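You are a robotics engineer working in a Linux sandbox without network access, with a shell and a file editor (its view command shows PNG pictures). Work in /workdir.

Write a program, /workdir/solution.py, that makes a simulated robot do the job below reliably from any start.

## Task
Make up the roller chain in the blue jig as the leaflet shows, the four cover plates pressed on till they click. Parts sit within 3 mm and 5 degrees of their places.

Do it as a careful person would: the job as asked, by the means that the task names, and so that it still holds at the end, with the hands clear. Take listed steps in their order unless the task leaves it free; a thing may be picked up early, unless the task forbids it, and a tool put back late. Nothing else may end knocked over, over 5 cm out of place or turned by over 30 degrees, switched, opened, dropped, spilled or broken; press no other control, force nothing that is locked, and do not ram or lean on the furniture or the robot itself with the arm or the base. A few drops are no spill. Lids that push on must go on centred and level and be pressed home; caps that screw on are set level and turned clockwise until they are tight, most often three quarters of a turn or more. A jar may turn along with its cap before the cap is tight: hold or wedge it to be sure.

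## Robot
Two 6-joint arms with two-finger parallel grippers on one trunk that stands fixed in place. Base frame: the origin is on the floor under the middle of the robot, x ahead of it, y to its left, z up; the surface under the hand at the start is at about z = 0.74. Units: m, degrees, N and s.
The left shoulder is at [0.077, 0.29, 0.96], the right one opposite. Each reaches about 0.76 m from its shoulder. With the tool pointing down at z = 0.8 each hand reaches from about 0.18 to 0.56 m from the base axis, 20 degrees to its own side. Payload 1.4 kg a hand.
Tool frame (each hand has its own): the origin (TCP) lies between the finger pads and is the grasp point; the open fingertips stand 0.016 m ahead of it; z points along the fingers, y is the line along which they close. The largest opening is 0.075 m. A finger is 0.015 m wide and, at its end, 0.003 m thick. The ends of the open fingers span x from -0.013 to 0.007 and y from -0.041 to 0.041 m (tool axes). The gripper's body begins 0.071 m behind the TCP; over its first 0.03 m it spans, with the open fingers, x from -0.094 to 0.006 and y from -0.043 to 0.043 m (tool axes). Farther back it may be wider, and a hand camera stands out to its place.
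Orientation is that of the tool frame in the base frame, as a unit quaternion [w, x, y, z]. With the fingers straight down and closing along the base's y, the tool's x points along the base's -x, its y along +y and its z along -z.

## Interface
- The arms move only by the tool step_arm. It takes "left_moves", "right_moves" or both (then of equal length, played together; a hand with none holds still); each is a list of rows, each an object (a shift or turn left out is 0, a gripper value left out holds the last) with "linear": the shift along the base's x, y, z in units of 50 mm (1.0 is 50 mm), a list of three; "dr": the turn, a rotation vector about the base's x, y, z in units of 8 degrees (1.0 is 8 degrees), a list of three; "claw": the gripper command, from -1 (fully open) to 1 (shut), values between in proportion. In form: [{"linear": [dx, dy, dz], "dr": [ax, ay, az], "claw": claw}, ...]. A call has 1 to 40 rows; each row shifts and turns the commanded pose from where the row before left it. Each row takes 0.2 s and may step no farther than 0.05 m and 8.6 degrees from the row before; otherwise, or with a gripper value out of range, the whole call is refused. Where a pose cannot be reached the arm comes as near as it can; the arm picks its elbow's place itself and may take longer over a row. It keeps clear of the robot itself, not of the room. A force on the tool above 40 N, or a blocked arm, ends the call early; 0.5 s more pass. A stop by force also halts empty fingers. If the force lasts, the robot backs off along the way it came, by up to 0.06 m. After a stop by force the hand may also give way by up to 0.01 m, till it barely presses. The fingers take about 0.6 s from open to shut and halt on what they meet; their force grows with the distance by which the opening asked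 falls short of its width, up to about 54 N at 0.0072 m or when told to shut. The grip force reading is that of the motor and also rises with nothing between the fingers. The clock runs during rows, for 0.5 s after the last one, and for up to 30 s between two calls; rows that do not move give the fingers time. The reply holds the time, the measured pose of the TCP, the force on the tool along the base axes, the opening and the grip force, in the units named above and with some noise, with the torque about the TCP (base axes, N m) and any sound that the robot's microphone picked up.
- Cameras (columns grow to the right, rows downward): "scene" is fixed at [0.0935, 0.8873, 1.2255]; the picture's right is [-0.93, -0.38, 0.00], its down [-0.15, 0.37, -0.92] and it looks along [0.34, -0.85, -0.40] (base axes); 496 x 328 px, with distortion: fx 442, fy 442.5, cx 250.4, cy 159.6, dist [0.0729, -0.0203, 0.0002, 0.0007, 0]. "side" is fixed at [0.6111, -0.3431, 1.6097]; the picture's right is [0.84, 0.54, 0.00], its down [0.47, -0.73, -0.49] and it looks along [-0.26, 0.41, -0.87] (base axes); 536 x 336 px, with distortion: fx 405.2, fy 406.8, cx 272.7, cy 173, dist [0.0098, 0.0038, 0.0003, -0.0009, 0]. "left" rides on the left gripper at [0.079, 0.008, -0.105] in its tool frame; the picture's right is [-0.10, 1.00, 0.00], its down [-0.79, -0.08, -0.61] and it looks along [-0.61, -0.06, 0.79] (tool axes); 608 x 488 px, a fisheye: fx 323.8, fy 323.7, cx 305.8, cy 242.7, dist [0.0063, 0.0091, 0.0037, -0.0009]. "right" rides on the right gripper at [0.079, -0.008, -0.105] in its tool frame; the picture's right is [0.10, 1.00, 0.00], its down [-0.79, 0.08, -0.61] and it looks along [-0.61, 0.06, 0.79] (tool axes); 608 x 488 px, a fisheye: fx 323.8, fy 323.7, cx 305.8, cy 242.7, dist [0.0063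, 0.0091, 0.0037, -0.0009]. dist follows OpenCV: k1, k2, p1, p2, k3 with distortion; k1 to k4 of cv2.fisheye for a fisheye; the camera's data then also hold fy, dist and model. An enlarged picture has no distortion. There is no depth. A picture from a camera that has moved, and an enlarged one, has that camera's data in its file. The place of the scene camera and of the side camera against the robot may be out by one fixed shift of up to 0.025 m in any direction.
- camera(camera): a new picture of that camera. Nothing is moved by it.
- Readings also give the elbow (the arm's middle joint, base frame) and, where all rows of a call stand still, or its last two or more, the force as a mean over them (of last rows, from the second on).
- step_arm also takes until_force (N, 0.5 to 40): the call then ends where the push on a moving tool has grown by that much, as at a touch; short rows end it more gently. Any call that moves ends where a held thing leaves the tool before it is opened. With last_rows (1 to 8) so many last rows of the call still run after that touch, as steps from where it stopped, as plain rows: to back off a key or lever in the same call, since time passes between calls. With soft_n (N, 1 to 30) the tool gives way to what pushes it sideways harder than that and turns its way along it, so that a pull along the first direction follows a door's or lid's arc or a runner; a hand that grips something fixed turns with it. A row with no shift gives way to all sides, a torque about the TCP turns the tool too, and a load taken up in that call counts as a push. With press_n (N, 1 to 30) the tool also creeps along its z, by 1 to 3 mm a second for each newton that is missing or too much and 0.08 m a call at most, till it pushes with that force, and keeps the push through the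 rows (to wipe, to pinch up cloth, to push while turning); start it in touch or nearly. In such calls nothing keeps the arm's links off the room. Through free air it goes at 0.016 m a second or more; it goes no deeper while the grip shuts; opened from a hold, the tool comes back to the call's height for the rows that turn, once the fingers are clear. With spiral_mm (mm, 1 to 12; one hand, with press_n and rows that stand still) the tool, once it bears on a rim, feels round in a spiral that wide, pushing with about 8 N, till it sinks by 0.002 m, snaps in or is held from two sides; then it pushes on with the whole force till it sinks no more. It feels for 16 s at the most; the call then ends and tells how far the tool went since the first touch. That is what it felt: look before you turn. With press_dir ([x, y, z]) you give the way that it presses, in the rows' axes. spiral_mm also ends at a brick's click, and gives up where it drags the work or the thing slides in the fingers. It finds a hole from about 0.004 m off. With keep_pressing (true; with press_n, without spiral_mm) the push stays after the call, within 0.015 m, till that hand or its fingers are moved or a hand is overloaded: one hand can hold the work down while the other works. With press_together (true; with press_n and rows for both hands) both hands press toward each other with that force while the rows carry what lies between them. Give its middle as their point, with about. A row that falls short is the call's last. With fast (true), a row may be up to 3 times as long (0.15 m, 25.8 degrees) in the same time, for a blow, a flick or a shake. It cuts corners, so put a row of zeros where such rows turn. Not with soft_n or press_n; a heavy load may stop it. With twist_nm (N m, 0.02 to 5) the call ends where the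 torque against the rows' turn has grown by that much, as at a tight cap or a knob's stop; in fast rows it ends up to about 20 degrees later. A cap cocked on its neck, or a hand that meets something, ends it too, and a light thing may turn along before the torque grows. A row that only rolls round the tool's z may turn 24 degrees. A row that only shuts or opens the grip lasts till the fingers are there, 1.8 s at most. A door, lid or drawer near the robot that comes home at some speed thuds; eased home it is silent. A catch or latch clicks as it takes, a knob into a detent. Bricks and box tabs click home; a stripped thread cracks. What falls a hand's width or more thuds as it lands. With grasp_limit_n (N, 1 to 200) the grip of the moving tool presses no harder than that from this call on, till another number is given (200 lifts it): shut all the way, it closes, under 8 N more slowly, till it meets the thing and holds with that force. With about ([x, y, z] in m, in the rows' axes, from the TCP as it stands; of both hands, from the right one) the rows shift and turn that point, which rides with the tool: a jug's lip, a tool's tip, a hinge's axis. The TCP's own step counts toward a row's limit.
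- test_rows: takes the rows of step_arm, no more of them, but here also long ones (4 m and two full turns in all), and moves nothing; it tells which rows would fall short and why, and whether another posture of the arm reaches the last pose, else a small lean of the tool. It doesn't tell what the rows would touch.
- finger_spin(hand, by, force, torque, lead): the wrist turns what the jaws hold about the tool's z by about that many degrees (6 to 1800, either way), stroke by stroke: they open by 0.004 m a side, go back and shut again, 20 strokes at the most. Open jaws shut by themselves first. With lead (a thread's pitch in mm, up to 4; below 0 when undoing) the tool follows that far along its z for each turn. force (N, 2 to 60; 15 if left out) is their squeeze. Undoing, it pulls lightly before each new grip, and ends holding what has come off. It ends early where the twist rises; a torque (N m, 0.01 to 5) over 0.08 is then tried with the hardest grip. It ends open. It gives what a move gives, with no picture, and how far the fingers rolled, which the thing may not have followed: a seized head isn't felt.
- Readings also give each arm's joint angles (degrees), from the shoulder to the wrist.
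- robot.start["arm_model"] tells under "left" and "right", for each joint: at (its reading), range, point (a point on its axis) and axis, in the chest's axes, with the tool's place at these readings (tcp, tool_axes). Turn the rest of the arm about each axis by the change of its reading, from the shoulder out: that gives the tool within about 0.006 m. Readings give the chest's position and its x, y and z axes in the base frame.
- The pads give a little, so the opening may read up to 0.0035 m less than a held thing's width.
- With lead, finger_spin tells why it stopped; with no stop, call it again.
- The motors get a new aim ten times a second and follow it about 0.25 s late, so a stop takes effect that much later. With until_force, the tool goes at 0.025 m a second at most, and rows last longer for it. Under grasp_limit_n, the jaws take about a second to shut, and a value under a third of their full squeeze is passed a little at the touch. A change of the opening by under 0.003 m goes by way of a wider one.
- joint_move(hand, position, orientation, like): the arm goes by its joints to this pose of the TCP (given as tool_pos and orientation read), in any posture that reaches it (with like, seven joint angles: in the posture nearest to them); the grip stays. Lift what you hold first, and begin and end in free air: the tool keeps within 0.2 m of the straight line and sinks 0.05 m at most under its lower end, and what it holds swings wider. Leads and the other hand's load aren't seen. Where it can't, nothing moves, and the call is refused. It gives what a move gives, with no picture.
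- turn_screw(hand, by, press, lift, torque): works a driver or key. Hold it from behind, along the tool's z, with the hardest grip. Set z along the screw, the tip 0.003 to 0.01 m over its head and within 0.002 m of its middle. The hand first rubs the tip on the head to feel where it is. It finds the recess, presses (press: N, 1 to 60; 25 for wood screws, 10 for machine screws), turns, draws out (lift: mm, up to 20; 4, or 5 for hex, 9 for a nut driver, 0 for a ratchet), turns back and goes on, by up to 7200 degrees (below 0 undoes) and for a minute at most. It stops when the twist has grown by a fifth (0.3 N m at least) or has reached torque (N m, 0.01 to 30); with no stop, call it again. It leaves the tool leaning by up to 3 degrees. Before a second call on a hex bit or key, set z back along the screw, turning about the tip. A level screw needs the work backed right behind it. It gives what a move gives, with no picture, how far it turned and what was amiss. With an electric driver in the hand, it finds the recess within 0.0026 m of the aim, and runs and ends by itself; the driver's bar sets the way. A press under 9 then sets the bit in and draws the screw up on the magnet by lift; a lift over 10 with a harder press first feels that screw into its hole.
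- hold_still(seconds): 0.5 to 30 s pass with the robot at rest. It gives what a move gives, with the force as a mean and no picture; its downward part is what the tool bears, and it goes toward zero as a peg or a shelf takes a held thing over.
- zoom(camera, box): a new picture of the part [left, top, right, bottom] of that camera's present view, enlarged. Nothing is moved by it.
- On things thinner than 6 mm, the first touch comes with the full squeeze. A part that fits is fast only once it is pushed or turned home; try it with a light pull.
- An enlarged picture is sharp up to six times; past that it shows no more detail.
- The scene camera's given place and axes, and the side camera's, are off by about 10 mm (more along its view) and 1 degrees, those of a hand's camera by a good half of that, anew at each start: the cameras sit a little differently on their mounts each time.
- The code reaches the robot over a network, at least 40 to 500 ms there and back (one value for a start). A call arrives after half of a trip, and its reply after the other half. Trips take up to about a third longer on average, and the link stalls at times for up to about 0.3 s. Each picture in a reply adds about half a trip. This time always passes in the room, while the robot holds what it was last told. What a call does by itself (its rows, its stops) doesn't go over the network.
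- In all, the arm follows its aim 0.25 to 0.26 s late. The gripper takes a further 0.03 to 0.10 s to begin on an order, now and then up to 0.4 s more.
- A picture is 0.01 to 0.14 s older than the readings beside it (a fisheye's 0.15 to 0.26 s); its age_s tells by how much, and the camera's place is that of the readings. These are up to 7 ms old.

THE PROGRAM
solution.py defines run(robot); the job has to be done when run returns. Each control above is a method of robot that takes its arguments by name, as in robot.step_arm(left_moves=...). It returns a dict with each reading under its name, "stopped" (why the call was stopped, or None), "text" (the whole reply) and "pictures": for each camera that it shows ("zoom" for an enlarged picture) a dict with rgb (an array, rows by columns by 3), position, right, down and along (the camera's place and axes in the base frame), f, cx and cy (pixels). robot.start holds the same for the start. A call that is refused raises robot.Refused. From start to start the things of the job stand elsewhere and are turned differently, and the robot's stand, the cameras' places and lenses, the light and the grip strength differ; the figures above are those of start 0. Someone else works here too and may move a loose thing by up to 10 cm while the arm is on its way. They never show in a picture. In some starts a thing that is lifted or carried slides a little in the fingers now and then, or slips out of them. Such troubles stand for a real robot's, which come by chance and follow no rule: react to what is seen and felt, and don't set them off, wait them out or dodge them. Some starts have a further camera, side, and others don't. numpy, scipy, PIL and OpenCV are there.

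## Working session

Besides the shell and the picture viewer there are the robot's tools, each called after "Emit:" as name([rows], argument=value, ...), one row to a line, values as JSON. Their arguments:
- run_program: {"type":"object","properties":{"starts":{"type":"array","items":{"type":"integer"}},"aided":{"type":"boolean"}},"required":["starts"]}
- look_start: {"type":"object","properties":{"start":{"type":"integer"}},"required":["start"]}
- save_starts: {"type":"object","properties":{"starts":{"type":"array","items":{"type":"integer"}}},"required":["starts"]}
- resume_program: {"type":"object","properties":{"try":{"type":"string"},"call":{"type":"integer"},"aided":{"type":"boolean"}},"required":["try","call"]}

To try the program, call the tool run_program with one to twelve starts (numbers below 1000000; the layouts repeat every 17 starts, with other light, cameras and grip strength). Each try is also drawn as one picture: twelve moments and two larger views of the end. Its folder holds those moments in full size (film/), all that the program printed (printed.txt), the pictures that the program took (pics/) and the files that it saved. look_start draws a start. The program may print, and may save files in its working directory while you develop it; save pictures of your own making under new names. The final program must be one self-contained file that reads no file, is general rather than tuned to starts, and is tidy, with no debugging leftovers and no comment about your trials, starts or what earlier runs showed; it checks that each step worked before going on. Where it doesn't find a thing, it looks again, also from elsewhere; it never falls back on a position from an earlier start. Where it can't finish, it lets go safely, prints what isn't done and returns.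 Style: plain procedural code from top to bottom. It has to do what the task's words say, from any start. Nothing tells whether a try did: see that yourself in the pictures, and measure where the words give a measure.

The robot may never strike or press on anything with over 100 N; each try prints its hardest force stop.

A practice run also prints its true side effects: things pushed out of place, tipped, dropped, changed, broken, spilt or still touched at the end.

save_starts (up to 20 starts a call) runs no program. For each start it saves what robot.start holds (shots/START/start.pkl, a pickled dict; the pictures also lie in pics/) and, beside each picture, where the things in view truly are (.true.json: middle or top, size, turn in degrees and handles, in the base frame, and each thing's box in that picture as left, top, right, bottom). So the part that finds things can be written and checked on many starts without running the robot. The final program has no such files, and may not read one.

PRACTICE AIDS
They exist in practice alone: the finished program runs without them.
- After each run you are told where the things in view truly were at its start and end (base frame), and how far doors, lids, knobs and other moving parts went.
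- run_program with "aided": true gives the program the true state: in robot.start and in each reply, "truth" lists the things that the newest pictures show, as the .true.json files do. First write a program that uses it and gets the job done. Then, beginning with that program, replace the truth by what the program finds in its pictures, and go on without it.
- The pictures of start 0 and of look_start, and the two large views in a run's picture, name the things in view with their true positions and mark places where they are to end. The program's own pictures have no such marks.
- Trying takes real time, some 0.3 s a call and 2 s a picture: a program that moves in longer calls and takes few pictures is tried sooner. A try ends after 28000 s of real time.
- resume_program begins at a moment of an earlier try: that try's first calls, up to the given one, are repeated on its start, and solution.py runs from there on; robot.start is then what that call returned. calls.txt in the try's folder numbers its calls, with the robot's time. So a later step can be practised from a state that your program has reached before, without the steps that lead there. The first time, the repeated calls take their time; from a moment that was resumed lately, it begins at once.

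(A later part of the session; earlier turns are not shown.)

Emit:
run_program(starts=[1,9,8,23,5,10,11,13,29,21,7,36])

```text
start 1: the program ran to its end; ended at 1165 s after 843 calls; force stops 0; side effects: none; picture: runs/019_start1/film.png
truly, at the start (base frame, m): pin link middle [0.373, 0.152, 0.76], turned -64.0 degrees; pin link middle [0.613, 0.427, 0.76], turned 1.0 degrees; pin link middle [0.391, 0.304, 0.76], turned -131.0 degrees; pin link middle [0.506, 0.361, 0.76], turned -85.0 degrees; roller link middle [0.605, 0.058, 0.754], turned 17.0 degrees; roller link middle [0.415, -0.129, 0.754], turned 67.0 degrees; roller link middle [0.605, -0.044, 0.754], turned 171.0 degrees; roller link middle [0.587, 0.212, 0.754], turned 119.0 degrees; roller link middle [0.442, 0.017, 0.754], turned 72.0 degrees; cover plate middle [0.4, -0.208, 0.757], turned -85.0 degrees; cover plate middle [0.458, -0.205, 0.757], turned -90.0 degrees; cover plate middle [0.516, -0.202, 0.757], turned -86.0 degrees; cover plate middle [0.574, -0.199, 0.757], turned -84.0 degrees; cover plate rest middle [0.487, -0.204, 0.747], turned 3.0 degrees; small thread die middle [0.44, 0.46, 0.745], turned -102.0 degrees; leaflet middle [0.724, 0.06, 0.887], turned -90.0 degrees
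truly, at the end (base frame, m): pin link middle [0.536, 0.091, 0.767], turned -90.0 degrees; pin link middle [0.536, -0.036, 0.767], turned 90.0 degrees; pin link middle [0.536, 0.027, 0.767], turned -90.0 degrees; pin link middle [0.536, 0.155, 0.767], turned -90.0 degrees; roller link middle [0.536, 0.123, 0.765], turned 90.0 degrees; roller link middle [0.536, -0.068, 0.765], turned 89.0 degrees; roller link middle [0.536, -0.004, 0.765], turned 90.0 degrees; roller link middle [0.536, 0.059, 0.765], turned 89.0 degrees; roller link middle [0.536, 0.187, 0.765], turned 89.0 degrees; cover plate middle [0.535, -0.036, 0.781], turned -90.0 degrees; cover plate middle [0.536, 0.027, 0.781], turned -90.0 degrees; cover plate middle [0.536, 0.155, 0.781], turned -90.0 degrees; cover plate middle [0.536, 0.091, 0.781], turned -90.0 degrees; small thread die middle [0.44, 0.46, 0.745], turned -102.0 degrees; large thread die middle [0.465, 0.535, 0.747], turned -91.0 degrees; largest thread die middle [0.535, 0.455, 0.749], turned -80.0 degrees
calls 843 sim 1165.0 real 1953 cpu 159

start 9: the program ran to its end; ended at 958 s after 655 calls; force stops 3, the hardest at 177 N; side effects: none; picture: runs/019_start9/film.png
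truly, at the start (base frame, m): pin link middle [0.359, 0.265, 0.76], turned 3.0 degrees; pin link middle [0.571, 0.236, 0.76], turned -170.0 degrees; pin link middle [0.331, 0.362, 0.76], turned 99.0 degrees; pin link middle [0.537, 0.064, 0.76], turned -110.0 degrees; roller link middle [0.608, 0.333, 0.754], turned -164.0 degrees; roller link middle [0.319, -0.017, 0.754], turned -104.0 degrees; roller link middle [0.405, 0.172, 0.754], turned 60.0 degrees; roller link middle [0.575, -0.087, 0.754], turned -101.0 degrees; roller link middle [0.656, -0.269, 0.754], turned -103.0 degrees; cover plate middle [0.357, -0.245, 0.757], turned -79.0 degrees; cover plate middle [0.414, -0.236, 0.757], turned -84.0 degrees; cover plate middle [0.471, -0.227, 0.757], turned -80.0 degrees; cover plate middle [0.528, -0.218, 0.757], turned -78.0 degrees; cover plate rest middle [0.443, -0.231, 0.747], turned 9.0 degrees; small thread die middle [0.39, 0.41, 0.745], turned -102.0 degrees; leaflet middle [0.679, 0.0, 0.887], turned -90.0 degrees
truly, at the end (base frame, m): pin link middle [0.485, 0.105, 0.767], turned 90.0 degrees; pin link middle [0.485, -0.086, 0.767], turned -90.0 degrees; pin link middle [0.485, 0.041, 0.767], turned 91.0 degrees; pin link middle [0.485, -0.022, 0.767], turned -89.0 degrees; roller link middle [0.486, 0.009, 0.765], turned -91.0 degrees; roller link middle [0.485, -0.054, 0.765], turned -90.0 degrees; roller link middle [0.485, 0.073, 0.765], turned 88.0 degrees; roller link middle [0.485, -0.118, 0.765], turned -91.0 degrees; roller link middle [0.486, 0.136, 0.765], turned -91.0 degrees; cover plate middle [0.485, -0.086, 0.781], turned -90.0 degrees; cover plate middle [0.485, 0.041, 0.781], turned -90.0 degrees; cover plate middle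 [0.485, 0.105, 0.781], turned -90.0 degrees; cover plate middle [0.485, -0.022, 0.781], turned -90.0 degrees; small thread die middle [0.39, 0.41, 0.745], turned -102.0 degrees; large thread die middle [0.415, 0.485, 0.747], turned -91.0 degrees; largest thread die middle [0.485, 0.405, 0.749], turned -80.0 degrees
calls 655 sim 957.8 real 1622 cpu 141

start 8: the program ran to its end; ended at 975 s after 546 calls; force stops 0; side effects: none; picture: runs/019_start8/film.png
truly, at the start (base frame, m): pin link middle [0.465, 0.216, 0.76], turned 65.0 degrees; pin link middle [0.6, 0.259, 0.76], turned 128.0 degrees; pin link middle [0.786, 0.305, 0.76], turned 112.0 degrees; pin link middle [0.436, 0.308, 0.76], turned 125.0 degrees; roller link middle [0.511, 0.069, 0.754], turned 25.0 degrees; roller link middle [0.456, -0.017, 0.754], turned -86.0 degrees; roller link middle [0.521, -0.115, 0.754], turned 175.0 degrees; roller link middle [0.65, 0.004, 0.754], turned -87.0 degrees; roller link middle [0.423, -0.125, 0.754], turned -3.0 degrees; cover plate middle [0.434, -0.239, 0.757], turned -83.0 degrees; cover plate middle [0.491, -0.234, 0.757], turned -88.0 degrees; cover plate middle [0.549, -0.229, 0.757], turned -84.0 degrees; cover plate middle [0.607, -0.224, 0.757], turned -82.0 degrees; cover plate rest middle [0.52, -0.232, 0.747], turned 5.0 degrees
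truly, at the end (base frame, m): pin link middle [0.585, 0.105, 0.767], turned 89.0 degrees; pin link middle [0.585, -0.023, 0.767], turned 90.0 degrees; pin link middle [0.585, -0.086, 0.767], turned 90.0 degrees; pin link middle [0.585, 0.041, 0.767], turned 91.0 degrees; roller link middle [0.585, 0.136, 0.765], turned 92.0 degrees; roller link middle [0.585, -0.054, 0.765], turned -90.0 degrees; roller link middle [0.585, -0.118, 0.765], turned 88.0 degrees; roller link middle [0.585, 0.009, 0.765], turned -90.0 degrees; roller link middle [0.585, 0.073, 0.765], turned 90.0 degrees; cover plate middle [0.585, -0.023, 0.781], turned -90.0 degrees; cover plate middle [0.585, -0.086, 0.781], turned -90.0 degrees; cover plate middle [0.585, 0.041, 0.781], turned -89.0 degrees; cover plate middle [0.585, 0.105, 0.781], turned -91.0 degrees; small thread die middle [0.49, 0.41, 0.745], turned -102.0 degrees; large thread die middle [0.515, 0.485, 0.747], turned -91.0 degrees; cover plate rest middle [0.52, -0.232, 0.747], turned 5.0 degrees
calls 546 sim 975.2 real 1573 cpu 137

start 23: the program ran to its end; ended at 958 s after 620 calls; force stops 0; side effects: none; picture: runs/019_start23/film.png
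truly, at the start (base frame, m): pin link middle [0.664, 0.078, 0.76], turned -95.0 degrees; pin link middle [0.463, 0.375, 0.76], turned -70.0 degrees; pin link middle [0.518, 0.115, 0.76], turned -153.0 degrees; pin link middle [0.395, 0.269, 0.76], turned -94.0 degrees; roller link middle [0.545, 0.255, 0.754], turned 171.0 degrees; roller link middle [0.463, 0.212, 0.754], turned -69.0 degrees; roller link middle [0.436, 0.039, 0.754], turned 158.0 degrees; roller link middle [0.687, -0.204, 0.754], turned 177.0 degrees; roller link middle [0.503, -0.074, 0.754], turned 139.0 degrees; cover plate middle [0.427, -0.215, 0.757], turned -83.0 degrees; cover plate middle [0.485, -0.21, 0.757], turned -88.0 degrees; cover plate middle [0.543, -0.205, 0.757], turned -84.0 degrees; cover plate middle [0.6, -0.2, 0.757], turned -82.0 degrees; small thread die middle [0.49, 0.46, 0.745], turned -102.0 degrees; large thread die middle [0.515, 0.535, 0.747], turned -91.0 degrees; cover plate rest middle [0.514, -0.207, 0.747], turned 5.0 degrees
truly, at the end (base frame, m): pin link middle [0.585, -0.036, 0.767], turned -90.0 degrees; pin link middle [0.586, 0.156, 0.767], turned -90.0 degrees; pin link middle [0.585, 0.028, 0.767], turned -90.0 degrees; pin link middle [0.586, 0.091, 0.767], turned -90.0 degrees; roller link middle [0.586, 0.188, 0.765], turned 90.0 degrees; roller link middle [0.586, 0.123, 0.765], turned -90.0 degrees; roller link middle [0.585, 0.06, 0.765], turned -90.0 degrees; roller link middle [0.585, -0.068, 0.765], turned -90.0 degrees; roller link middle [0.585, -0.004, 0.765], turned 90.0 degrees; cover plate middle [0.585, -0.036, 0.781], turned -90.0 degrees; cover plate middle [0.585, 0.028, 0.781], turned -90.0 degrees; cover plate middle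 [0.586, 0.156, 0.781], turned -90.0 degrees; cover plate middle [0.586, 0.091, 0.781], turned -90.0 degrees; small thread die middle [0.49, 0.46, 0.745], turned -102.0 degrees; large thread die middle [0.515, 0.535, 0.747], turned -91.0 degrees; cover plate rest middle [0.514, -0.207, 0.747], turned 5.0 degrees
calls 620 sim 957.5 real 1602 cpu 140

start 5: the program ran to its end; ended at 711 s after 460 calls; force stops 0; side effects: none; picture: runs/019_start5/film.png
truly, at the start (base frame, m): pin link middle [0.369, 0.159, 0.76], turned 61.0 degrees; pin link middle [0.602, 0.333, 0.76], turned 120.0 degrees; pin link middle [0.424, 0.367, 0.76], turned 30.0 degrees; pin link middle [0.595, 0.146, 0.76], turned 13.0 degrees; roller link middle [0.469, 0.233, 0.754], turned -40.0 degrees; roller link middle [0.354, 0.254, 0.754], turned -55.0 degrees; roller link middle [0.434, -0.033, 0.754], turned -95.0 degrees; roller link middle [0.617, -0.084, 0.754], turned 74.0 degrees; roller link middle [0.448, 0.06, 0.754], turned -110.0 degrees; cover plate middle [0.379, -0.232, 0.757], turned -74.0 degrees; cover plate middle [0.435, -0.219, 0.757], turned -79.0 degrees; cover plate middle [0.491, -0.205, 0.757], turned -75.0 degrees; cover plate middle [0.548, -0.192, 0.757], turned -73.0 degrees; cover plate rest middle [0.463, -0.212, 0.747], turned 14.0 degrees; small thread die middle [0.44, 0.46, 0.745], turned -102.0 degrees; large thread die middle [0.465, 0.535, 0.747], turned -91.0 degrees
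truly, at the end (base frame, m): pin link middle [0.535, 0.091, 0.767], turned 89.0 degrees; pin link middle [0.535, 0.027, 0.767], turned 90.0 degrees; pin link middle [0.535, 0.155, 0.767], turned 90.0 degrees; pin link middle [0.535, -0.036, 0.767], turned 89.0 degrees; roller link middle [0.535, 0.059, 0.765], turned -91.0 degrees; roller link middle [0.535, 0.123, 0.765], turned -90.0 degrees; roller link middle [0.535, -0.068, 0.765], turned -92.0 degrees; roller link middle [0.535, -0.004, 0.765], turned 91.0 degrees; roller link middle [0.535, 0.186, 0.765], turned -90.0 degrees; cover plate middle [0.535, -0.036, 0.781], turned -91.0 degrees; cover plate middle [0.535, 0.027, 0.781], turned -90.0 degrees; cover plate middle [0.535, 0.091, 0.781], turned -91.0 degrees; cover plate middle [0.535, 0.155, 0.781], turned -90.0 degrees; small thread die middle [0.44, 0.46, 0.745], turned -102.0 degrees; large thread die middle [0.465, 0.535, 0.747], turned -91.0 degrees; cover plate rest middle [0.463, -0.212, 0.747], turned 14.0 degrees
calls 460 sim 710.7 real 1252 cpu 108

start 10: the program ran to its end; ended at 830 s after 474 calls; force stops 0; side effects: none; picture: runs/019_start10/film.png
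truly, at the start (base frame, m): pin link middle [0.568, 0.373, 0.76], turned 37.0 degrees; pin link middle [0.441, 0.299, 0.76], turned 84.0 degrees; pin link middle [0.528, 0.295, 0.76], turned 98.0 degrees; pin link middle [0.385, 0.203, 0.76], turned 165.0 degrees; roller link middle [0.671, 0.357, 0.754], turned -98.0 degrees; roller link middle [0.623, 0.078, 0.754], turned 112.0 degrees; roller link middle [0.377, 0.047, 0.754], turned 67.0 degrees; roller link middle [0.462, 0.129, 0.754], turned -164.0 degrees; roller link middle [0.372, -0.12, 0.754], turned 167.0 degrees; cover plate middle [0.384, -0.216, 0.757], turned -94.0 degrees; cover plate middle [0.442, -0.222, 0.757], turned -99.0 degrees; cover plate middle [0.5, -0.228, 0.757], turned -95.0 degrees; cover plate middle [0.558, -0.233, 0.757], turned -93.0 degrees; cover plate rest middle [0.471, -0.225, 0.747], turned -6.0 degrees; small thread die middle [0.44, 0.46, 0.745], turned -102.0 degrees; largest thread die middle [0.535, 0.455, 0.749], turned -80.0 degrees
truly, at the end (base frame, m): pin link middle [0.535, 0.027, 0.767], turned 90.0 degrees; pin link middle [0.535, -0.036, 0.767], turned 89.0 degrees; pin link middle [0.535, 0.156, 0.767], turned 91.0 degrees; pin link middle [0.535, 0.091, 0.767], turned -91.0 degrees; roller link middle [0.535, -0.004, 0.765], turned -89.0 degrees; roller link middle [0.535, -0.068, 0.765], turned 91.0 degrees; roller link middle [0.535, 0.187, 0.765], turned 91.0 degrees; roller link middle [0.535, 0.123, 0.765], turned -89.0 degrees; roller link middle [0.535, 0.06, 0.765], turned -89.0 degrees; cover plate middle [0.535, 0.028, 0.781], turned -90.0 degrees; cover plate middle [0.535, 0.156, 0.781], turned -89.0 degrees; cover plate middle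 [0.535, 0.091, 0.781], turned -91.0 degrees; cover plate middle [0.535, -0.036, 0.781], turned -91.0 degrees; small thread die middle [0.44, 0.46, 0.745], turned -102.0 degrees; large thread die middle [0.465, 0.535, 0.747], turned -91.0 degrees; cover plate rest middle [0.474, -0.229, 0.747], turned -5.0 degrees
A pin link slipped out of the left hand.
A cover plate slipped out of the right hand.
calls 474 sim 830.0 real 1376 cpu 153

start 11: the program ran to its end; ended at 989 s after 548 calls; force stops 0; side effects: none; picture: runs/019_start11/film.png
truly, at the start (base frame, m): pin link middle [0.485, 0.355, 0.76], turned -176.0 degrees; pin link middle [0.318, 0.344, 0.76], turned 53.0 degrees; pin link middle [0.392, 0.394, 0.76], turned 68.0 degrees; pin link middle [0.547, 0.207, 0.76], turned -56.0 degrees; roller link middle [0.341, -0.039, 0.754], turned -43.0 degrees; roller link middle [0.328, 0.15, 0.754], turned -24.0 degrees; roller link middle [0.43, 0.127, 0.754], turned 103.0 degrees; roller link middle [0.351, 0.246, 0.754], turned 163.0 degrees; roller link middle [0.542, -0.079, 0.754], turned 80.0 degrees; cover plate middle [0.339, -0.223, 0.757], turned -84.0 degrees; cover plate middle [0.397, -0.218, 0.757], turned -89.0 degrees; cover plate middle [0.455, -0.214, 0.757], turned -85.0 degrees; cover plate middle [0.512, -0.21, 0.757], turned -83.0 degrees; small thread die middle [0.39, 0.46, 0.745], turned -102.0 degrees; largest thread die middle [0.485, 0.455, 0.749], turned -80.0 degrees; cover plate rest middle [0.426, -0.216, 0.747], turned 4.0 degrees
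truly, at the end (base frame, m): pin link middle [0.485, 0.091, 0.767], turned 90.0 degrees; pin link middle [0.486, 0.155, 0.767], turned 90.0 degrees; pin link middle [0.485, 0.027, 0.767], turned 90.0 degrees; pin link middle [0.486, -0.036, 0.767], turned -90.0 degrees; roller link middle [0.486, -0.068, 0.765], turned -89.0 degrees; roller link middle [0.486, 0.187, 0.765], turned -90.0 degrees; roller link middle [0.485, 0.059, 0.765], turned 89.0 degrees; roller link middle [0.485, 0.123, 0.765], turned 89.0 degrees; roller link middle [0.486, -0.004, 0.765], turned 90.0 degrees; cover plate middle [0.485, 0.027, 0.782], turned -89.0 degrees; cover plate middle [0.486, -0.036, 0.782], turned -91.0 degrees; cover plate middle [0.485, 0.091, 0.782], turned -90.0 degrees; cover plate middle [0.479, 0.155, 0.785], turned -89.0 degrees; small thread die middle [0.39, 0.46, 0.745], turned -102.0 degrees; large thread die middle [0.415, 0.535, 0.747], turned -91.0 degrees; largest thread die middle [0.485, 0.455, 0.749], turned -80.0 degrees
Not done: no cover plate at 96 mm from the middle of the jig.
calls 548 sim 988.9 real 1848 cpu 339

start 13: the program ran to its end; ended at 743 s after 460 calls; force stops 0; side effects: none; picture: runs/019_start13/film.png
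truly, at the start (base frame, m): pin link middle [0.478, 0.335, 0.76], turned 92.0 degrees; pin link middle [0.423, 0.323, 0.76], turned -90.0 degrees; pin link middle [0.385, 0.132, 0.76], turned -107.0 degrees; pin link middle [0.559, 0.266, 0.76], turned 96.0 degrees; roller link middle [0.687, 0.281, 0.754], turned 137.0 degrees; roller link middle [0.595, 0.077, 0.754], turned 28.0 degrees; roller link middle [0.459, 0.056, 0.754], turned -142.0 degrees; roller link middle [0.457, -0.017, 0.754], turned -11.0 degrees; roller link middle [0.394, -0.099, 0.754], turned 177.0 degrees; cover plate middle [0.384, -0.235, 0.757], turned -96.0 degrees; cover plate middle [0.442, -0.243, 0.757], turned -101.0 degrees; cover plate middle [0.499, -0.251, 0.757], turned -97.0 degrees; cover plate middle [0.557, -0.259, 0.757], turned -95.0 degrees; small thread die middle [0.44, 0.41, 0.745], turned -102.0 degrees; large thread die middle [0.465, 0.485, 0.747], turned -91.0 degrees; cover plate rest middle [0.471, -0.247, 0.747], turned -8.0 degrees
truly, at the end (base frame, m): pin link middle [0.536, 0.041, 0.767], turned 90.0 degrees; pin link middle [0.535, 0.105, 0.767], turned -90.0 degrees; pin link middle [0.536, -0.086, 0.767], turned -90.0 degrees; pin link middle [0.535, -0.023, 0.767], turned 90.0 degrees; roller link middle [0.535, 0.073, 0.765], turned 91.0 degrees; roller link middle [0.536, 0.009, 0.765], turned 89.0 degrees; roller link middle [0.535, 0.137, 0.765], turned -90.0 degrees; roller link middle [0.535, -0.118, 0.765], turned -92.0 degrees; roller link middle [0.536, -0.054, 0.765], turned 90.0 degrees; cover plate middle [0.536, -0.086, 0.781], turned -90.0 degrees; cover plate middle [0.535, 0.041, 0.781], turned -90.0 degrees; cover plate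 middle [0.535, -0.023, 0.781], turned -91.0 degrees; cover plate middle [0.535, 0.105, 0.781], turned -90.0 degrees; small thread die middle [0.44, 0.41, 0.745], turned -102.0 degrees; large thread die middle [0.465, 0.485, 0.747], turned -91.0 degrees; cover plate rest middle [0.471, -0.247, 0.747], turned -8.0 degrees
calls 460 sim 742.8 real 1285 cpu 122

start 29: the program ran to its end; ended at 665 s after 426 calls; force stops 0; side effects: none; picture: runs/019_start29/film.png
truly, at the start (base frame, m): pin link middle [0.462, 0.041, 0.76], turned 48.0 degrees; pin link middle [0.735, 0.186, 0.76], turned 151.0 degrees; pin link middle [0.365, -0.032, 0.76], turned 129.0 degrees; pin link middle [0.541, 0.193, 0.76], turned -175.0 degrees; roller link middle [0.422, 0.152, 0.754], turned 58.0 degrees; roller link middle [0.456, -0.088, 0.754], turned 65.0 degrees; roller link middle [0.364, -0.168, 0.754], turned 139.0 degrees; roller link middle [0.595, 0.084, 0.754], turned -72.0 degrees; roller link middle [0.598, -0.124, 0.754], turned 98.0 degrees; cover plate middle [0.379, -0.243, 0.757], turned -108.0 degrees; cover plate middle [0.433, -0.263, 0.757], turned -113.0 degrees; cover plate middle [0.488, -0.283, 0.757], turned -109.0 degrees; cover plate middle [0.542, -0.304, 0.757], turned -107.0 degrees; small thread die middle [0.44, 0.36, 0.745], turned -102.0 degrees; large thread die middle [0.465, 0.435, 0.747], turned -91.0 degrees; cover plate rest middle [0.461, -0.273, 0.747], turned -20.0 degrees
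truly, at the end (base frame, m): pin link middle [0.536, -0.009, 0.767], turned 90.0 degrees; pin link middle [0.536, -0.073, 0.767], turned 90.0 degrees; pin link middle [0.535, -0.136, 0.767], turned 89.0 degrees; pin link middle [0.536, 0.055, 0.767], turned -90.0 degrees; roller link middle [0.536, 0.087, 0.765], turned 89.0 degrees; roller link middle [0.535, -0.168, 0.765], turned 90.0 degrees; roller link middle [0.535, -0.104, 0.765], turned 90.0 degrees; roller link middle [0.535, 0.023, 0.765], turned -90.0 degrees; roller link middle [0.536, -0.041, 0.765], turned 89.0 degrees; cover plate middle [0.535, -0.136, 0.781], turned -91.0 degrees; cover plate middle [0.536, 0.055, 0.781], turned -90.0 degrees; cover plate middle [0.535, -0.009, 0.781], turned -90.0 degrees; cover plate middle [0.535, -0.073, 0.781], turned -90.0 degrees; small thread die middle [0.44, 0.36, 0.745], turned -102.0 degrees; large thread die middle [0.465, 0.435, 0.747], turned -91.0 degrees; cover plate rest middle [0.461, -0.273, 0.747], turned -21.0 degrees
A cover plate slipped out of the right hand.
calls 426 sim 664.8 real 1201 cpu 110

start 21: the program ran to its end; ended at 697 s after 491 calls; force stops 0; side effects: none; picture: runs/019_start21/film.png
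truly, at the start (base frame, m): pin link middle [0.461, 0.328, 0.76], turned 92.0 degrees; pin link middle [0.556, 0.207, 0.76], turned 112.0 degrees; pin link middle [0.558, 0.029, 0.76], turned -149.0 degrees; pin link middle [0.66, 0.254, 0.76], turned 0.0 degrees; roller link middle [0.602, 0.325, 0.754], turned -60.0 degrees; roller link middle [0.415, 0.203, 0.754], turned -28.0 degrees; roller link middle [0.343, 0.019, 0.754], turned 25.0 degrees; roller link middle [0.391, 0.089, 0.754], turned -85.0 degrees; roller link middle [0.423, -0.108, 0.754], turned -158.0 degrees; cover plate middle [0.417, -0.258, 0.757], turned -91.0 degrees; cover plate middle [0.475, -0.262, 0.757], turned -96.0 degrees; cover plate middle [0.533, -0.265, 0.757], turned -92.0 degrees; cover plate middle [0.591, -0.268, 0.757], turned -90.0 degrees; small thread die middle [0.39, 0.41, 0.745], turned -102.0 degrees; cover plate rest middle [0.504, -0.263, 0.747], turned -3.0 degrees; largest thread die middle [0.485, 0.405, 0.749], turned -80.0 degrees
truly, at the end (base frame, m): pin link middle [0.485, 0.041, 0.767], turned 90.0 degrees; pin link middle [0.485, 0.105, 0.767], turned 90.0 degrees; pin link middle [0.486, -0.022, 0.767], turned -90.0 degrees; pin link middle [0.485, -0.085, 0.767], turned 90.0 degrees; roller link middle [0.485, 0.009, 0.765], turned -90.0 degrees; roller link middle [0.486, 0.073, 0.765], turned -89.0 degrees; roller link middle [0.486, -0.054, 0.765], turned -90.0 degrees; roller link middle [0.485, 0.137, 0.765], turned -89.0 degrees; roller link middle [0.485, -0.117, 0.765], turned -90.0 degrees; cover plate middle [0.485, 0.105, 0.781], turned -91.0 degrees; cover plate middle [0.485, -0.085, 0.781], turned -90.0 degrees; cover plate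 middle [0.486, -0.022, 0.781], turned -90.0 degrees; cover plate middle [0.485, 0.041, 0.781], turned -90.0 degrees; small thread die middle [0.39, 0.41, 0.745], turned -102.0 degrees; large thread die middle [0.415, 0.485, 0.747], turned -91.0 degrees; largest thread die middle [0.485, 0.405, 0.749], turned -80.0 degrees
A pin link slipped out of the left hand.
calls 491 sim 696.6 real 1228 cpu 109

start 7: the program ran to its end; ended at 870 s after 470 calls; force stops 0; side effects: none; picture: runs/019_start7/film.png
truly, at the start (base frame, m): pin link middle [0.536, 0.126, 0.76], turned 107.0 degrees; pin link middle [0.613, 0.089, 0.76], turned -133.0 degrees; pin link middle [0.399, 0.245, 0.76], turned -169.0 degrees; pin link middle [0.381, -0.129, 0.76], turned -61.0 degrees; roller link middle [0.704, 0.227, 0.754], turned -151.0 degrees; roller link middle [0.614, -0.088, 0.754], turned 58.0 degrees; roller link middle [0.391, 0.088, 0.754], turned 18.0 degrees; roller link middle [0.356, -0.384, 0.754], turned -109.0 degrees; roller link middle [0.383, -0.218, 0.754], turned 96.0 degrees; cover plate middle [0.444, -0.359, 0.757], turned -83.0 degrees; cover plate middle [0.501, -0.354, 0.757], turned -88.0 degrees; cover plate middle [0.559, -0.35, 0.757], turned -84.0 degrees; cover plate middle [0.617, -0.345, 0.757], turned -82.0 degrees; large thread die middle [0.465, 0.385, 0.747], turned -91.0 degrees; small thread die middle [0.44, 0.31, 0.745], turned -102.0 degrees; largest thread die middle [0.535, 0.305, 0.749], turned -80.0 degrees
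truly, at the end (base frame, m): pin link middle [0.536, -0.186, 0.767], turned 90.0 degrees; pin link middle [0.535, -0.059, 0.767], turned -90.0 degrees; pin link middle [0.535, 0.005, 0.767], turned -91.0 degrees; pin link middle [0.535, -0.123, 0.767], turned -91.0 degrees; roller link middle [0.536, 0.037, 0.765], turned -91.0 degrees; roller link middle [0.536, -0.027, 0.765], turned 90.0 degrees; roller link middle [0.535, -0.091, 0.765], turned -90.0 degrees; roller link middle [0.535, -0.154, 0.765], turned -90.0 degrees; roller link middle [0.535, -0.218, 0.765], turned 90.0 degrees; cover plate middle [0.535, -0.059, 0.781], turned -91.0 degrees; cover plate middle [0.535, -0.186, 0.781], turned -90.0 degrees; cover plate middle [0.535, -0.123, 0.781], turned -91.0 degrees; cover plate middle [0.535, 0.005, 0.781], turned -91.0 degrees; small thread die middle [0.44, 0.31, 0.745], turned -102.0 degrees; large thread die middle [0.465, 0.385, 0.747], turned -91.0 degrees; cover plate rest middle [0.53, -0.352, 0.747], turned 5.0 degrees
calls 470 sim 869.4 real 1381 cpu 121

start 36: the program ran to its end; ended at 675 s after 448 calls; force stops 0; side effects: none; picture: runs/019_start36/film.png
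truly, at the start (base frame, m): pin link middle [0.461, 0.048, 0.76], turned 100.0 degrees; pin link middle [0.384, 0.357, 0.76], turned 55.0 degrees; pin link middle [0.628, 0.318, 0.76], turned 173.0 degrees; pin link middle [0.526, 0.279, 0.76], turned -65.0 degrees; roller link middle [0.534, 0.367, 0.754], turned -90.0 degrees; roller link middle [0.596, 0.149, 0.754], turned -81.0 degrees; roller link middle [0.431, -0.029, 0.754], turned 17.0 degrees; roller link middle [0.449, 0.265, 0.754], turned 104.0 degrees; roller link middle [0.597, -0.031, 0.754], turned 159.0 degrees; cover plate middle [0.427, -0.179, 0.757], turned -77.0 degrees; cover plate middle [0.484, -0.168, 0.757], turned -82.0 degrees; cover plate middle [0.541, -0.157, 0.757], turned -78.0 degrees; cover plate middle [0.598, -0.147, 0.757], turned -76.0 degrees; small thread die middle [0.44, 0.46, 0.745], turned -102.0 degrees; cover plate rest middle [0.512, -0.163, 0.747], turned 11.0 degrees; leaflet middle [0.724, 0.06, 0.887], turned -90.0 degrees
truly, at the end (base frame, m): pin link middle [0.535, 0.154, 0.767], turned 90.0 degrees; pin link middle [0.535, 0.027, 0.767], turned 89.0 degrees; pin link middle [0.536, -0.036, 0.767], turned 90.0 degrees; pin link middle [0.535, 0.091, 0.767], turned -90.0 degrees; roller link middle [0.535, 0.187, 0.765], turned -92.0 degrees; roller link middle [0.535, 0.059, 0.765], turned -90.0 degrees; roller link middle [0.535, -0.068, 0.765], turned -91.0 degrees; roller link middle [0.535, 0.123, 0.765], turned 90.0 degrees; roller link middle [0.535, -0.004, 0.765], turned 91.0 degrees; cover plate middle [0.535, -0.036, 0.781], turned -90.0 degrees; cover plate middle [0.534, 0.155, 0.781], turned -90.0 degrees; cover plate middle [0.535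, 0.027, 0.781], turned -91.0 degrees; cover plate middle [0.535, 0.091, 0.781], turned -90.0 degrees; small thread die middle [0.44, 0.46, 0.745], turned -102.0 degrees; large thread die middle [0.465, 0.535, 0.747], turned -91.0 degrees; largest thread die middle [0.535, 0.455, 0.749], turned -80.0 degrees
calls 448 sim 675.4 real 1236 cpu 116
```

```bash
cd /workdir; python3 dev/sm.py 019 | cut -c1-400; grep -n '!!' runs/019_start9/log.txt | grep -v "None \[" | cut -c1-300; cat dev/lg.sh
```

```text
019_start1  S pL10:1 pL15:2 pL25:3 pL25x>dn pL35:8 rL20:1 rL40[PUT-FAIL12@295]>dn rL35:1 rR45[PUT-FAIL12@423]>dn rR45[PUT-FAIL12@514]>dn rR45:12 rL10:1 rR20:1 cR25:1 cR35:1 cR45:2 cR10>dn cL10:2 P-38.1 P+37.1 P-38.8 P-38.5 P+37.7 P+38.7 P-40.2 P+39.3 || calls 843 sim 1165.0 real 1953 cpu 159
019_start10  S pL10[SLIP@26][PUT-FAIL0@26] pL10:1 pL15:1 pL25:1 pL35:1 pR35x[TAKE-FAIL@120] rL15:1 rL20:1 rL35:1 rL10:1 rL45[TAKE-FAIL@229] rL52[TAKE-FAIL@234] rL45:1 cR25:1 cR35[SLIP@294][PUT-FAIL0@294] cR25x>dn cL10:2 cR35:1 cR45:1 P-38.9 P-38.7 P+37.7 P-38.6 P+37.5 P-38.7 P-38.7 P+37.9 P-39.5 P-39.6 P+38.5 || calls 474 sim 830.0 real 1376 cpu 153
019_start11  S pL10:1 pL10:1 pL15:1 pL25:1 rL10:1 rL15:1 rR20:1 rR10:1 rL10:2 cR15:1 cR20:1 cR35:1 cR45[UNSEATED@381] P-[UNSEATED@388][PUT-FAIL13@388] cL15x[TAKE-FAIL@391] S cL25[TAKE-FAIL@433] S cL25[TAKE-FAIL@473] S cL25[TAKE-FAIL@511] S || Not done: no cover plate at 96 mm from the middle of the jig. | calls 548 sim 988.9 real 1848 cpu 339
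019_start13  S pL15:2 pL25:1 pL35:1 pR40:3 rR20:2 rL35:1 rL45x>dn rL20[TAKE-FAIL@207] rL20:1 rR15:2 rL15:1 cR20:1 cR25:1 cR35:1 cR45:1 P-39.6 P+38.6 P-39.4 P-39.2 P+38.3 P+38.9 P-40.3 P-40.3 P+39.5 || calls 460 sim 742.8 real 1285 cpu 122
019_start21  S pL10:4 pL15:1 pL30:10 pL45x[SLIP@174][DOWN-FAIL@174] pL45:3 rR10:2 rL10:1 rL30:1 rL10:1 rR5:1 cR15:1 cR30:1 cR5:1 cR40:1 P-38.7 P+37.8 P-38.9 P+38.0 P+38.4 P-39.5 P-39.6 P+38.8 || calls 491 sim 696.6 real 1228 cpu 109
019_start23  S pL20:2 pL25:1 pL45[PUT-FAIL12@156]>dn pL35:6 pL45:1 rL25:1 rL30:1 rR35x>dn rR40:4 rL20:1 rR30:2 cR30:1 cR40:2 cR10>dn cL20:2 cR20>dn cL25:2 P-39.8 P+38.9 P+38.4 P-39.6 P-39.4 P+38.4 P-39.9 P-39.9 P+38.7 || calls 620 sim 957.5 real 1602 cpu 140
019_start29  S pR10:1 pL20:1 pL30:1 pL52x>dn pR20:1 rR15:1 rR25:1 rL35:1 rR10:1 rL20:1 cR15:1 cR20[SLIP@289][PUT-FAIL0@289] cR20:1 cR25:1 cR40:1 P+38.5 P-39.3 P+38.5 P-39.9 P+38.8 P-40.0 P-40.0 P+39.4 || calls 426 sim 664.8 real 1201 cpu 110
019_start36  S pL10:1 pL15:1 pL20:1 pL25x>dn pL35:1 rL15:1 rL25:1 rR40:1 rL10:1 rR20:2 cR25:1 cR35:1 cR45:3 cR10>dn cL10:2 P-38.8 P+38.1 P+37.7 P-39.0 P-39.1 P-39.2 P+38.3 P-39.9 P-39.9 P+39.3 || calls 448 sim 675.4 real 1236 cpu 116
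019_start5  S pL10:1 pL15:1 pL20:1 pL30:1 rL10:1 rL20:1 rR40:8 rL10:1 rR20:2 cR25:1 cR35:1 cR45:1 cR15>dn cL10:4 P-38.8 P+38.0 P-39.5 P+38.5 P+39.0 P-40.1 P-40.2 P+39.3 || calls 460 sim 710.7 real 1252 cpu 108
019_start7  S pR15:1 pL30:5 pL45:4 pR45:4 rR15[TAKE-FAIL@171] rR15[TAKE-FAIL@176] rR15:1 rR25:1 rR45:1 rR10:1 rL52>dn rL25:1 cR10:1 cR15:1 cR20:1 cR30:2 P-38.9 P+37.9 P+38.6 P-40.0 P+39.2 P+39.7 || calls 470 sim 869.4 real 1381 cpu 121
019_start8  S pL25:1 pL30:2 pL40:1 pL61x[TAKE-FAIL@92] pL61x>dn pR30:1 rL30:1 rR35:5 rL45:5 rL25:3 rR25:1 cR30:2 cR40:1 cR45:2 cR25>dn cL25:2 P-39.7 P-39.6 P+38.6 P-39.7 P+38.8 P-40.1 P-40.1 P-40.1 P+38.9 P-40.0 P+39.0 || calls 546 sim 975.2 real 1573 cpu 137
019_start9  S pL10:1 pL10:1 pL20:1 pL35:1 rR10:1 rL10:1 rL40:12 rR25:1 rR52x>dn rL10[TAKE-FAIL@296] rL20[STOP@308][TAKE-FAIL@309][STOP@310] rL30[STOP@321][TAKE-FAIL@322] rL10[STOP@334][TAKE-FAIL@335] rL40[STOP@339]:1 cR10[TAKE-FAIL@398] cR10[STOP@402][STOP@423][TAKE-FAIL@426] cR10[STOP@429][STOP@431][STOP@433][STOP@435][TAKE-FAIL@438] cR20[TAKE-FAIL@470] cR20[TAKE-FAIL@502] cR35x[STOP@505][STOP@50
242: 308  471.7    !! {} stopped in row 1 (right hand): the force on the tool passed its limit at 43 N (the readings are from after the stop) (forearm on the other arm); the commanded pose is now the measured one ['the right forearm leant on something, up to 26 N', 'stops so far: 1, the hardest at 4
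244: 310  474.6  !! {} stopped in row 1 (left hand): the arm was blocked (hand on the other arm); the commanded pose is now the measured one ["right hand out of reach, approached as far as the arm can: row 1 (row 1: the arm would meet the robot's body; short by 0.022 m and 0.0 degrees)", 'stops so f
256: 321  487.6    !! {} stopped in row 2 (right hand): the force on the tool passed its limit at 40 N (the readings are from after the stop) (hand on the other arm); the commanded pose is now the measured one ['the right forearm leant on something, up to 9 N', 'stops so far: 3, the hardest at 43 N'
269: 334  502.5    !! {} stopped in row 1 (right hand): the force on the tool passed its limit at 177 N (the readings are from after the stop) (forearm on the other arm); the commanded pose is now the measured one ['the right forearm leant on something, up to 151 N', 'hardest press of base, trunk or
274: 339  510.3    !! {} stopped in row 5 (left hand): the arm was blocked (arm near the other arm); the commanded pose is now the measured one ['left hand out of reach, approached as far as the arm can: row 5 (row 5: the arm would meet the other arm; short by 0.006 m and 5.0 degrees)', 'hardest pre
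309: 402  587.9    !! {} stopped in row 1 (right hand): the arm was blocked (arm near the robot's body); the commanded pose is now the measured one ['hardest press of base, trunk or arm so far: 149 N', 'stops so far: 6, the hardest at 177 N'] F [0.7, 0.3, 0.0] w 0.0747
316: 423  606.8    !! {} stopped in row 1 (right hand): the arm was blocked (arm near the robot's body); the commanded pose is now the measured one ['hardest press of base, trunk or arm so far: 149 N', 'stops so far: 7, the hardest at 177 N'] F [-0.5, 0.8, 0.5] w 0.0747
323: 429  616.1    !! {} stopped in row 1 (right hand): the arm was blocked (arm near the robot's body); the commanded pose is now the measured one ['hardest press of base, trunk or arm so far: 149 N', 'stops so far: 8, the hardest at 177 N'] F [0.2, 0.3, 0.4] w 0.075
326: 431  617.4    !! {} stopped in row 1 (right hand): the arm was blocked (arm near the robot's body); the commanded pose is now the measured one ['hardest press of base, trunk or arm so far: 149 N', 'stops so far: 9, the hardest at 177 N'] F [0.2, 0.6, 1.0] w 0.075
329: 433  618.7    !! {} stopped in row 1 (right hand): the arm was blocked (arm near the robot's body); the commanded pose is now the measured one ['hardest press of base, trunk or arm so far: 149 N', 'stops so far: 10, the hardest at 177 N'] F [0.3, -0.1, -0.2] w 0.075
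332: 435  620.1    !! {} stopped in row 1 (right hand): the arm was blocked (arm near the robot's body); the commanded pose is now the measured one ['hardest press of base, trunk or arm so far: 149 N', 'stops so far: 11, the hardest at 177 N'] F [0.0, 1.0, -0.9] w 0.075
363: 505  699.3    !! {} stopped in row 1 (right hand): the arm was blocked (arm near the robot's body); the commanded pose is now the measured one ['hardest press of base, trunk or arm so far: 149 N', 'stops so far: 12, the hardest at 177 N'] F [-0.2, 0.2, 0.0] w 0.0479
366: 507  700.7    !! {} stopped in row 1 (right hand): the arm was blocked (arm near the robot's body); the commanded pose is now the measured one ['hardest press of base, trunk or arm so far: 149 N', 'stops so far: 13, the hardest at 177 N'] F [0.6, 0.5, 0.2] w 0.0479
#!/bin/sh
# run from to
awk -v a=$2 -v b=$3 '$1>=a && $1<=b' /workdir/runs/$1/log.txt | grep -v -e 'sight_jig (' -e 'steer True' ${4:+-e $4} | sed -e 's/   */ /g' | cut -c1-${W:-200}
```

```bash
cd /workdir; W=260 dev/lg.sh 019_start9 270 345; W=220 dev/lg.sh 019_start9 385 440;  python3 dev/sm.py 019 | tail -1 | cut -c400-
```

```text
 270 411.8 <update_map c(-128,-260,16) c(-71,-249,15) c(-13,-238,13) c(43,-229,13) r(170,-279,-2)
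 272 416.4 <refit True (170.1 -280.1 -2.5|-0.1 0.5 -13.3) 0.76 0.76
 275 419.4 <refit True (169.9 -281.4 -2.2|0.1 0.3 -13.3) 0.71 0.71
 277 421.0 <refit True (169.8 -283.4 -2.2|0.1 0.3 -13.5) 0.70 0.70
 281 425.0 <refit True (169.8 -283.1 -1.8|0.1 0.3 -13.6) 0.71 0.71
 282 427.2 <take True width 25.1
 282 427.2 put_down (-150.0 -90.0 0.1|-0.1 0.0 -72.0)
 284 432.2 <update_map c(-128,-255,14) c(-70,-246,14) c(-12,-237,13) c(43,-229,13)
 286 437.4 <steer False miss [ -4.1 26.7 -50.7 1.5 -1.0 -6.1]
 287 437.4 <sight_held in jig (-146.3 -117.0 65.2|-1.6 -0.9 -68.4) hold (11.6 4.5 35.6|-51.9) 0.70 0.66
 290 442.0 <steer False miss [ -4.4 26.6 -61.8 1.3 -1.0 -3.7]
 291 449.0 <move touch miss [ -5.3 10.0 -22.6 0.6 -0.8 -1.7] F [-1.1, -1.7, -0.4]
 293 451.4 <put_down True
 294 452.4 take left roller link (-150.0 -90.0 0.0|0.0 0.0 -72.0) tilt 10 width 58
 296 456.9 <update_map c(-128,-255,14) c(-70,-246,14) c(-12,-237,13) c(43,-229,13) r(-145,-101,0)
 296 456.9 <take False width 74.2
 297 460.3 take left roller link (-145.1 -101.2 -0.5|-0.0 0.0 -70.2) tilt 20 width 58
 299 461.6 <update_map c(-128,-255,14) c(-70,-246,14) c(-17,-237,16) c(43,-229,13) r(-144,-101,0)
 300 465.1 <steer False miss [ -8.9 -43.1 -40.7 -8.3 -0.2 0.1]
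 301 465.1 <refit True (-144.0 -101.4 -0.6|-0.1 0.2 -70.4) 0.80 0.80
 302 466.5 <steer False miss [ -8.5 -42.9 -64.5 -8.1 -0.2 -0.2]
 303 466.5 <refit True (-144.0 -101.6 -0.5|-0.1 0.3 -70.3) 0.81 0.81
 304 468.2 <steer False miss [ -8.4 -43.0 -65.3 -8.0 -0.2 -0.1]
 305 468.2 <refit True (-144.0 -101.5 -0.6|-0.1 0.3 -70.3) 0.80 0.80
 306 469.9 <steer False miss [ -8.5 -42.7 -65.4 -8.0 -0.0 -0.1]
 307 469.9 <refit True (-144.1 -101.5 -0.6|-0.1 0.3 -70.4) 0.80 0.80
 308 471.7 !! {} stopped in row 1 (right hand): the force on the tool passed its limit at 43 N (the readings are from after the stop) (forearm on the other arm); the commanded pose is now the measured one ['the right forearm leant on something, up to 26 N', 's
 309 473.7 <take False width 74.5
 310 474.6 !! {} stopped in row 1 (left hand): the arm was blocked (hand on the other arm); the commanded pose is now the measured one ["right hand out of reach, approached as far as the arm can: row 1 (row 1: the arm would meet the robot's body; short by 0.02
 310 474.6 take left roller link (-144.1 -101.5 -0.6|-0.1 0.3 -70.4) tilt 30 width 58
 312 476.8 <update_map c(-128,-256,14) c(-70,-248,14) c(-14,-235,15) c(43,-229,13) r(-141,-98,0)
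 313 480.6 <steer False miss [ -2.8 -9.3 -30.7 -1.7 0.0 -0.8]
 314 480.6 <refit True (-142.0 -98.0 -0.8|-0.1 0.6 -70.4) 0.82 0.82
 315 482.4 <steer False miss [ -5.1 1.3 -48.5 1.1 0.3 0.0]
 316 482.4 <refit True (-141.6 -97.4 -2.0|-0.1 0.7 -70.5) 0.82 0.82
 317 484.0 <steer False miss [ -4.9 2.7 -49.6 1.3 0.3 0.0]
 318 484.0 <refit True (-141.5 -97.2 -2.1|0.0 0.8 -70.4) 0.82 0.81
 319 485.7 <steer False miss [ -4.8 2.7 -49.6 1.5 0.4 -0.0]
 320 485.7 <refit True (-141.5 -97.2 -2.0|0.1 0.8 -70.4) 0.80 0.80
 321 487.6 !! {} stopped in row 2 (right hand): the force on the tool passed its limit at 40 N (the readings are from after the stop) (hand on the other arm); the commanded pose is now the measured one ['the right forearm leant on something, up to 9 N', 'stops
 322 489.6 <take False width 74.4
 323 490.7 take left roller link (-141.5 -97.2 -2.0|0.1 0.8 -70.4) tilt 10 width 58
 325 491.7 <update_map c(-129,-251,15) c(-71,-248,13) c(-14,-235,15) c(43,-229,13) r(-141,-98,0)
 326 495.8 <steer False miss [ -0.8 -5.4 -34.6 1.7 -2.0 0.1]
 327 495.8 <refit True (-142.5 -97.0 -1.0|-0.0 0.8 -70.7) 0.76 0.76
 328 497.6 <steer False miss [ -2.4 -0.2 -55.1 3.4 -1.6 0.1]
 329 497.6 <refit True (-142.6 -96.8 -2.2|0.1 0.8 -70.5) 0.75 0.75
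 330 499.3 <steer False miss [ -2.9 0.6 -56.8 3.4 -1.8 0.2]
 331 499.3 <refit True (-142.4 -96.7 -2.5|0.1 0.8 -70.5) 0.77 0.77
 332 500.9 <steer False miss [ -2.6 0.6 -57.0 3.4 -1.8 0.2]
 333 500.9 <refit True (-142.4 -96.7 -2.5|0.2 0.8 -70.4) 0.74 0.74
 334 502.5 !! {} stopped in row 1 (right hand): the force on the tool passed its limit at 177 N (the readings are from after the stop) (forearm on the other arm); the commanded pose is now the measured one ['the right forearm leant on something, up to 151 N', 
 335 504.5 <take False width 74.8
 336 505.5 take left roller link (-142.4 -96.7 -2.5|0.2 0.8 -70.4) tilt 40 width 58
 338 506.5 <update_map c(-129,-252,15) c(-73,-242,15) c(-14,-235,15) c(43,-229,13) r(-142,-97,0)
 339 510.3 !! {} stopped in row 5 (left hand): the arm was blocked (arm near the other arm); the commanded pose is now the measured one ['left hand out of reach, approached as far as the arm can: row 5 (row 5: the arm would meet the other arm; short by 0.006 m
 339 510.3 <steer False miss [ 3.5 4.6 -11.3 -10.7 -5.4 0.9]
 340 510.3 <refit True (-139.5 -97.0 -0.5|-0.1 0.6 -70.4) 0.84 0.84
 388 570.8 <steer False miss [ 45.7 -31.0 -1.1 17.3 39.3 20.2]
 389 570.8 <refit True (-128.7 -256.4 14.6|0.0 0.2 12.0) 0.71 0.71
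 395 577.3 <steer False miss [ 45.7 -30.7 -1.1 17.3 39.3 19.9]
 396 577.3 <refit True (-128.6 -256.5 14.6|0.0 0.2 11.8) 0.71 0.71
 398 581.9 <take False width 74.7
 398 581.9 take right cover plate (-72.8 -245.9 16.2|-2.1 -0.6 -176.9) tilt 10 width 58
 400 583.1 <update_map c(-128,-257,14) c(-71,-246,16) c(-15,-229,15) c(43,-229,13) p(43,-7,-2) p(48,85,-2) p(48,32,-2)
 402 587.9 !! {} stopped in row 1 (right hand): the arm was blocked (arm near the robot's body); the commanded pose is now the measured one ['hardest press of base, trunk or arm so far: 149 N', 'stops so far: 6, the hard
 402 587.9 <steer False miss [103.0 -22.2 25.7 23.2 39.1 12.1]
 403 587.9 <refit True (-71.9 -247.3 16.9|-3.5 -3.7 -176.8) 0.62 0.61 0.67 0.66
 409 594.2 <steer False miss [103.3 -22.9 2.5 23.3 41.2 12.2]
 410 594.2 <refit True (-72.0 -248.0 16.9|-3.8 -4.1 -176.8) 0.68 0.67 0.66 0.67
 416 600.6 <steer False miss [103.3 -23.7 1.5 23.6 41.6 12.2]
 417 600.6 <refit True (-72.1 -248.8 16.9|-3.9 -4.3 -176.9) 0.65 0.65 0.63 0.62
 423 606.8 !! {} stopped in row 1 (right hand): the arm was blocked (arm near the robot's body); the commanded pose is now the measured one ['hardest press of base, trunk or arm so far: 149 N', 'stops so far: 7, the hard
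 423 606.8 <steer False miss [103.2 -24.4 1.6 23.8 41.8 12.3]
 424 606.8 <refit True (-72.3 -249.7 16.7|-3.7 -4.2 -176.9) 0.63 0.62 0.65 0.63
 426 611.4 <take False width 75.0
 426 611.4 take right cover plate (-15.0 -229.8 15.1|2.3 -0.3 7.6) tilt 10 width 58
 428 612.5 <update_map c(-127,-257,14) c(-73,-250,15) c(-14,-230,15) c(43,-229,13) c(34,-265,0) p(55,-2,-2) p(48,85,-2) p(48,32,-2)
 429 616.1 !! {} stopped in row 1 (right hand): the arm was blocked (arm near the robot's body); the commanded pose is now the measured one ['hardest press of base, trunk or arm so far: 149 N', 'stops so far: 8, the hard
 429 616.1 <steer False miss [160.3 -5.9 24.9 22.1 38.6 16.7]
 430 616.1 <refit True (-14.6 -231.1 15.9|4.9 1.7 7.1) 0.70 0.69
 431 617.4 !! {} stopped in row 1 (right hand): the arm was blocked (arm near the robot's body); the commanded pose is now the measured one ['hardest press of base, trunk or arm so far: 149 N', 'stops so far: 9, the hard
 431 617.4 <steer False miss [160.9 -6.7 1.5 23.2 40.0 17.0]
 432 617.4 <refit True (-14.5 -231.4 15.9|5.0 2.7 7.3) 0.74 0.73
 433 618.7 !! {} stopped in row 1 (right hand): the arm was blocked (arm near the robot's body); the commanded pose is now the measured one ['hardest press of base, trunk or arm so far: 149 N', 'stops so far: 10, the har
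 433 618.7 <steer False miss [161.2 -7.0 0.6 23.4 41.0 17.0]
 434 618.7 <refit True (-14.4 -231.5 15.8|5.0 3.3 7.4) 0.76 0.76
 435 620.1 !! {} stopped in row 1 (right hand): the arm was blocked (arm near the robot's body); the commanded pose is now the measured one ['hardest press of base, trunk or arm so far: 149 N', 'stops so far: 11, the har
 435 620.1 <steer False miss [161.5 -7.1 0.5 23.3 41.6 17.1]
 436 620.1 <refit True (-14.4 -231.7 15.8|5.1 3.6 7.5) 0.75 0.76
 438 624.6 <take False width 75.0
 438 624.6 take right cover plate (-127.8 -257.5 14.8|0.1 -0.4 11.5) tilt 20 width 58
 440 625.7 <update_map c(-126,-257,14) c(-74,-250,15) c(-14,-230,15) c(43,-229,13) c(34,-265,0) p(73,-5,-2) p(56,73,-2) p(48,32,-2)
07][TAKE-FAIL@513] cR10:1 cR15:1 cR25:1 cR40:1 P-39.0 P+38.0 P+37.7 P+38.3 P+39.2 || calls 655 sim 957.8 real 1622 cpu 141
```

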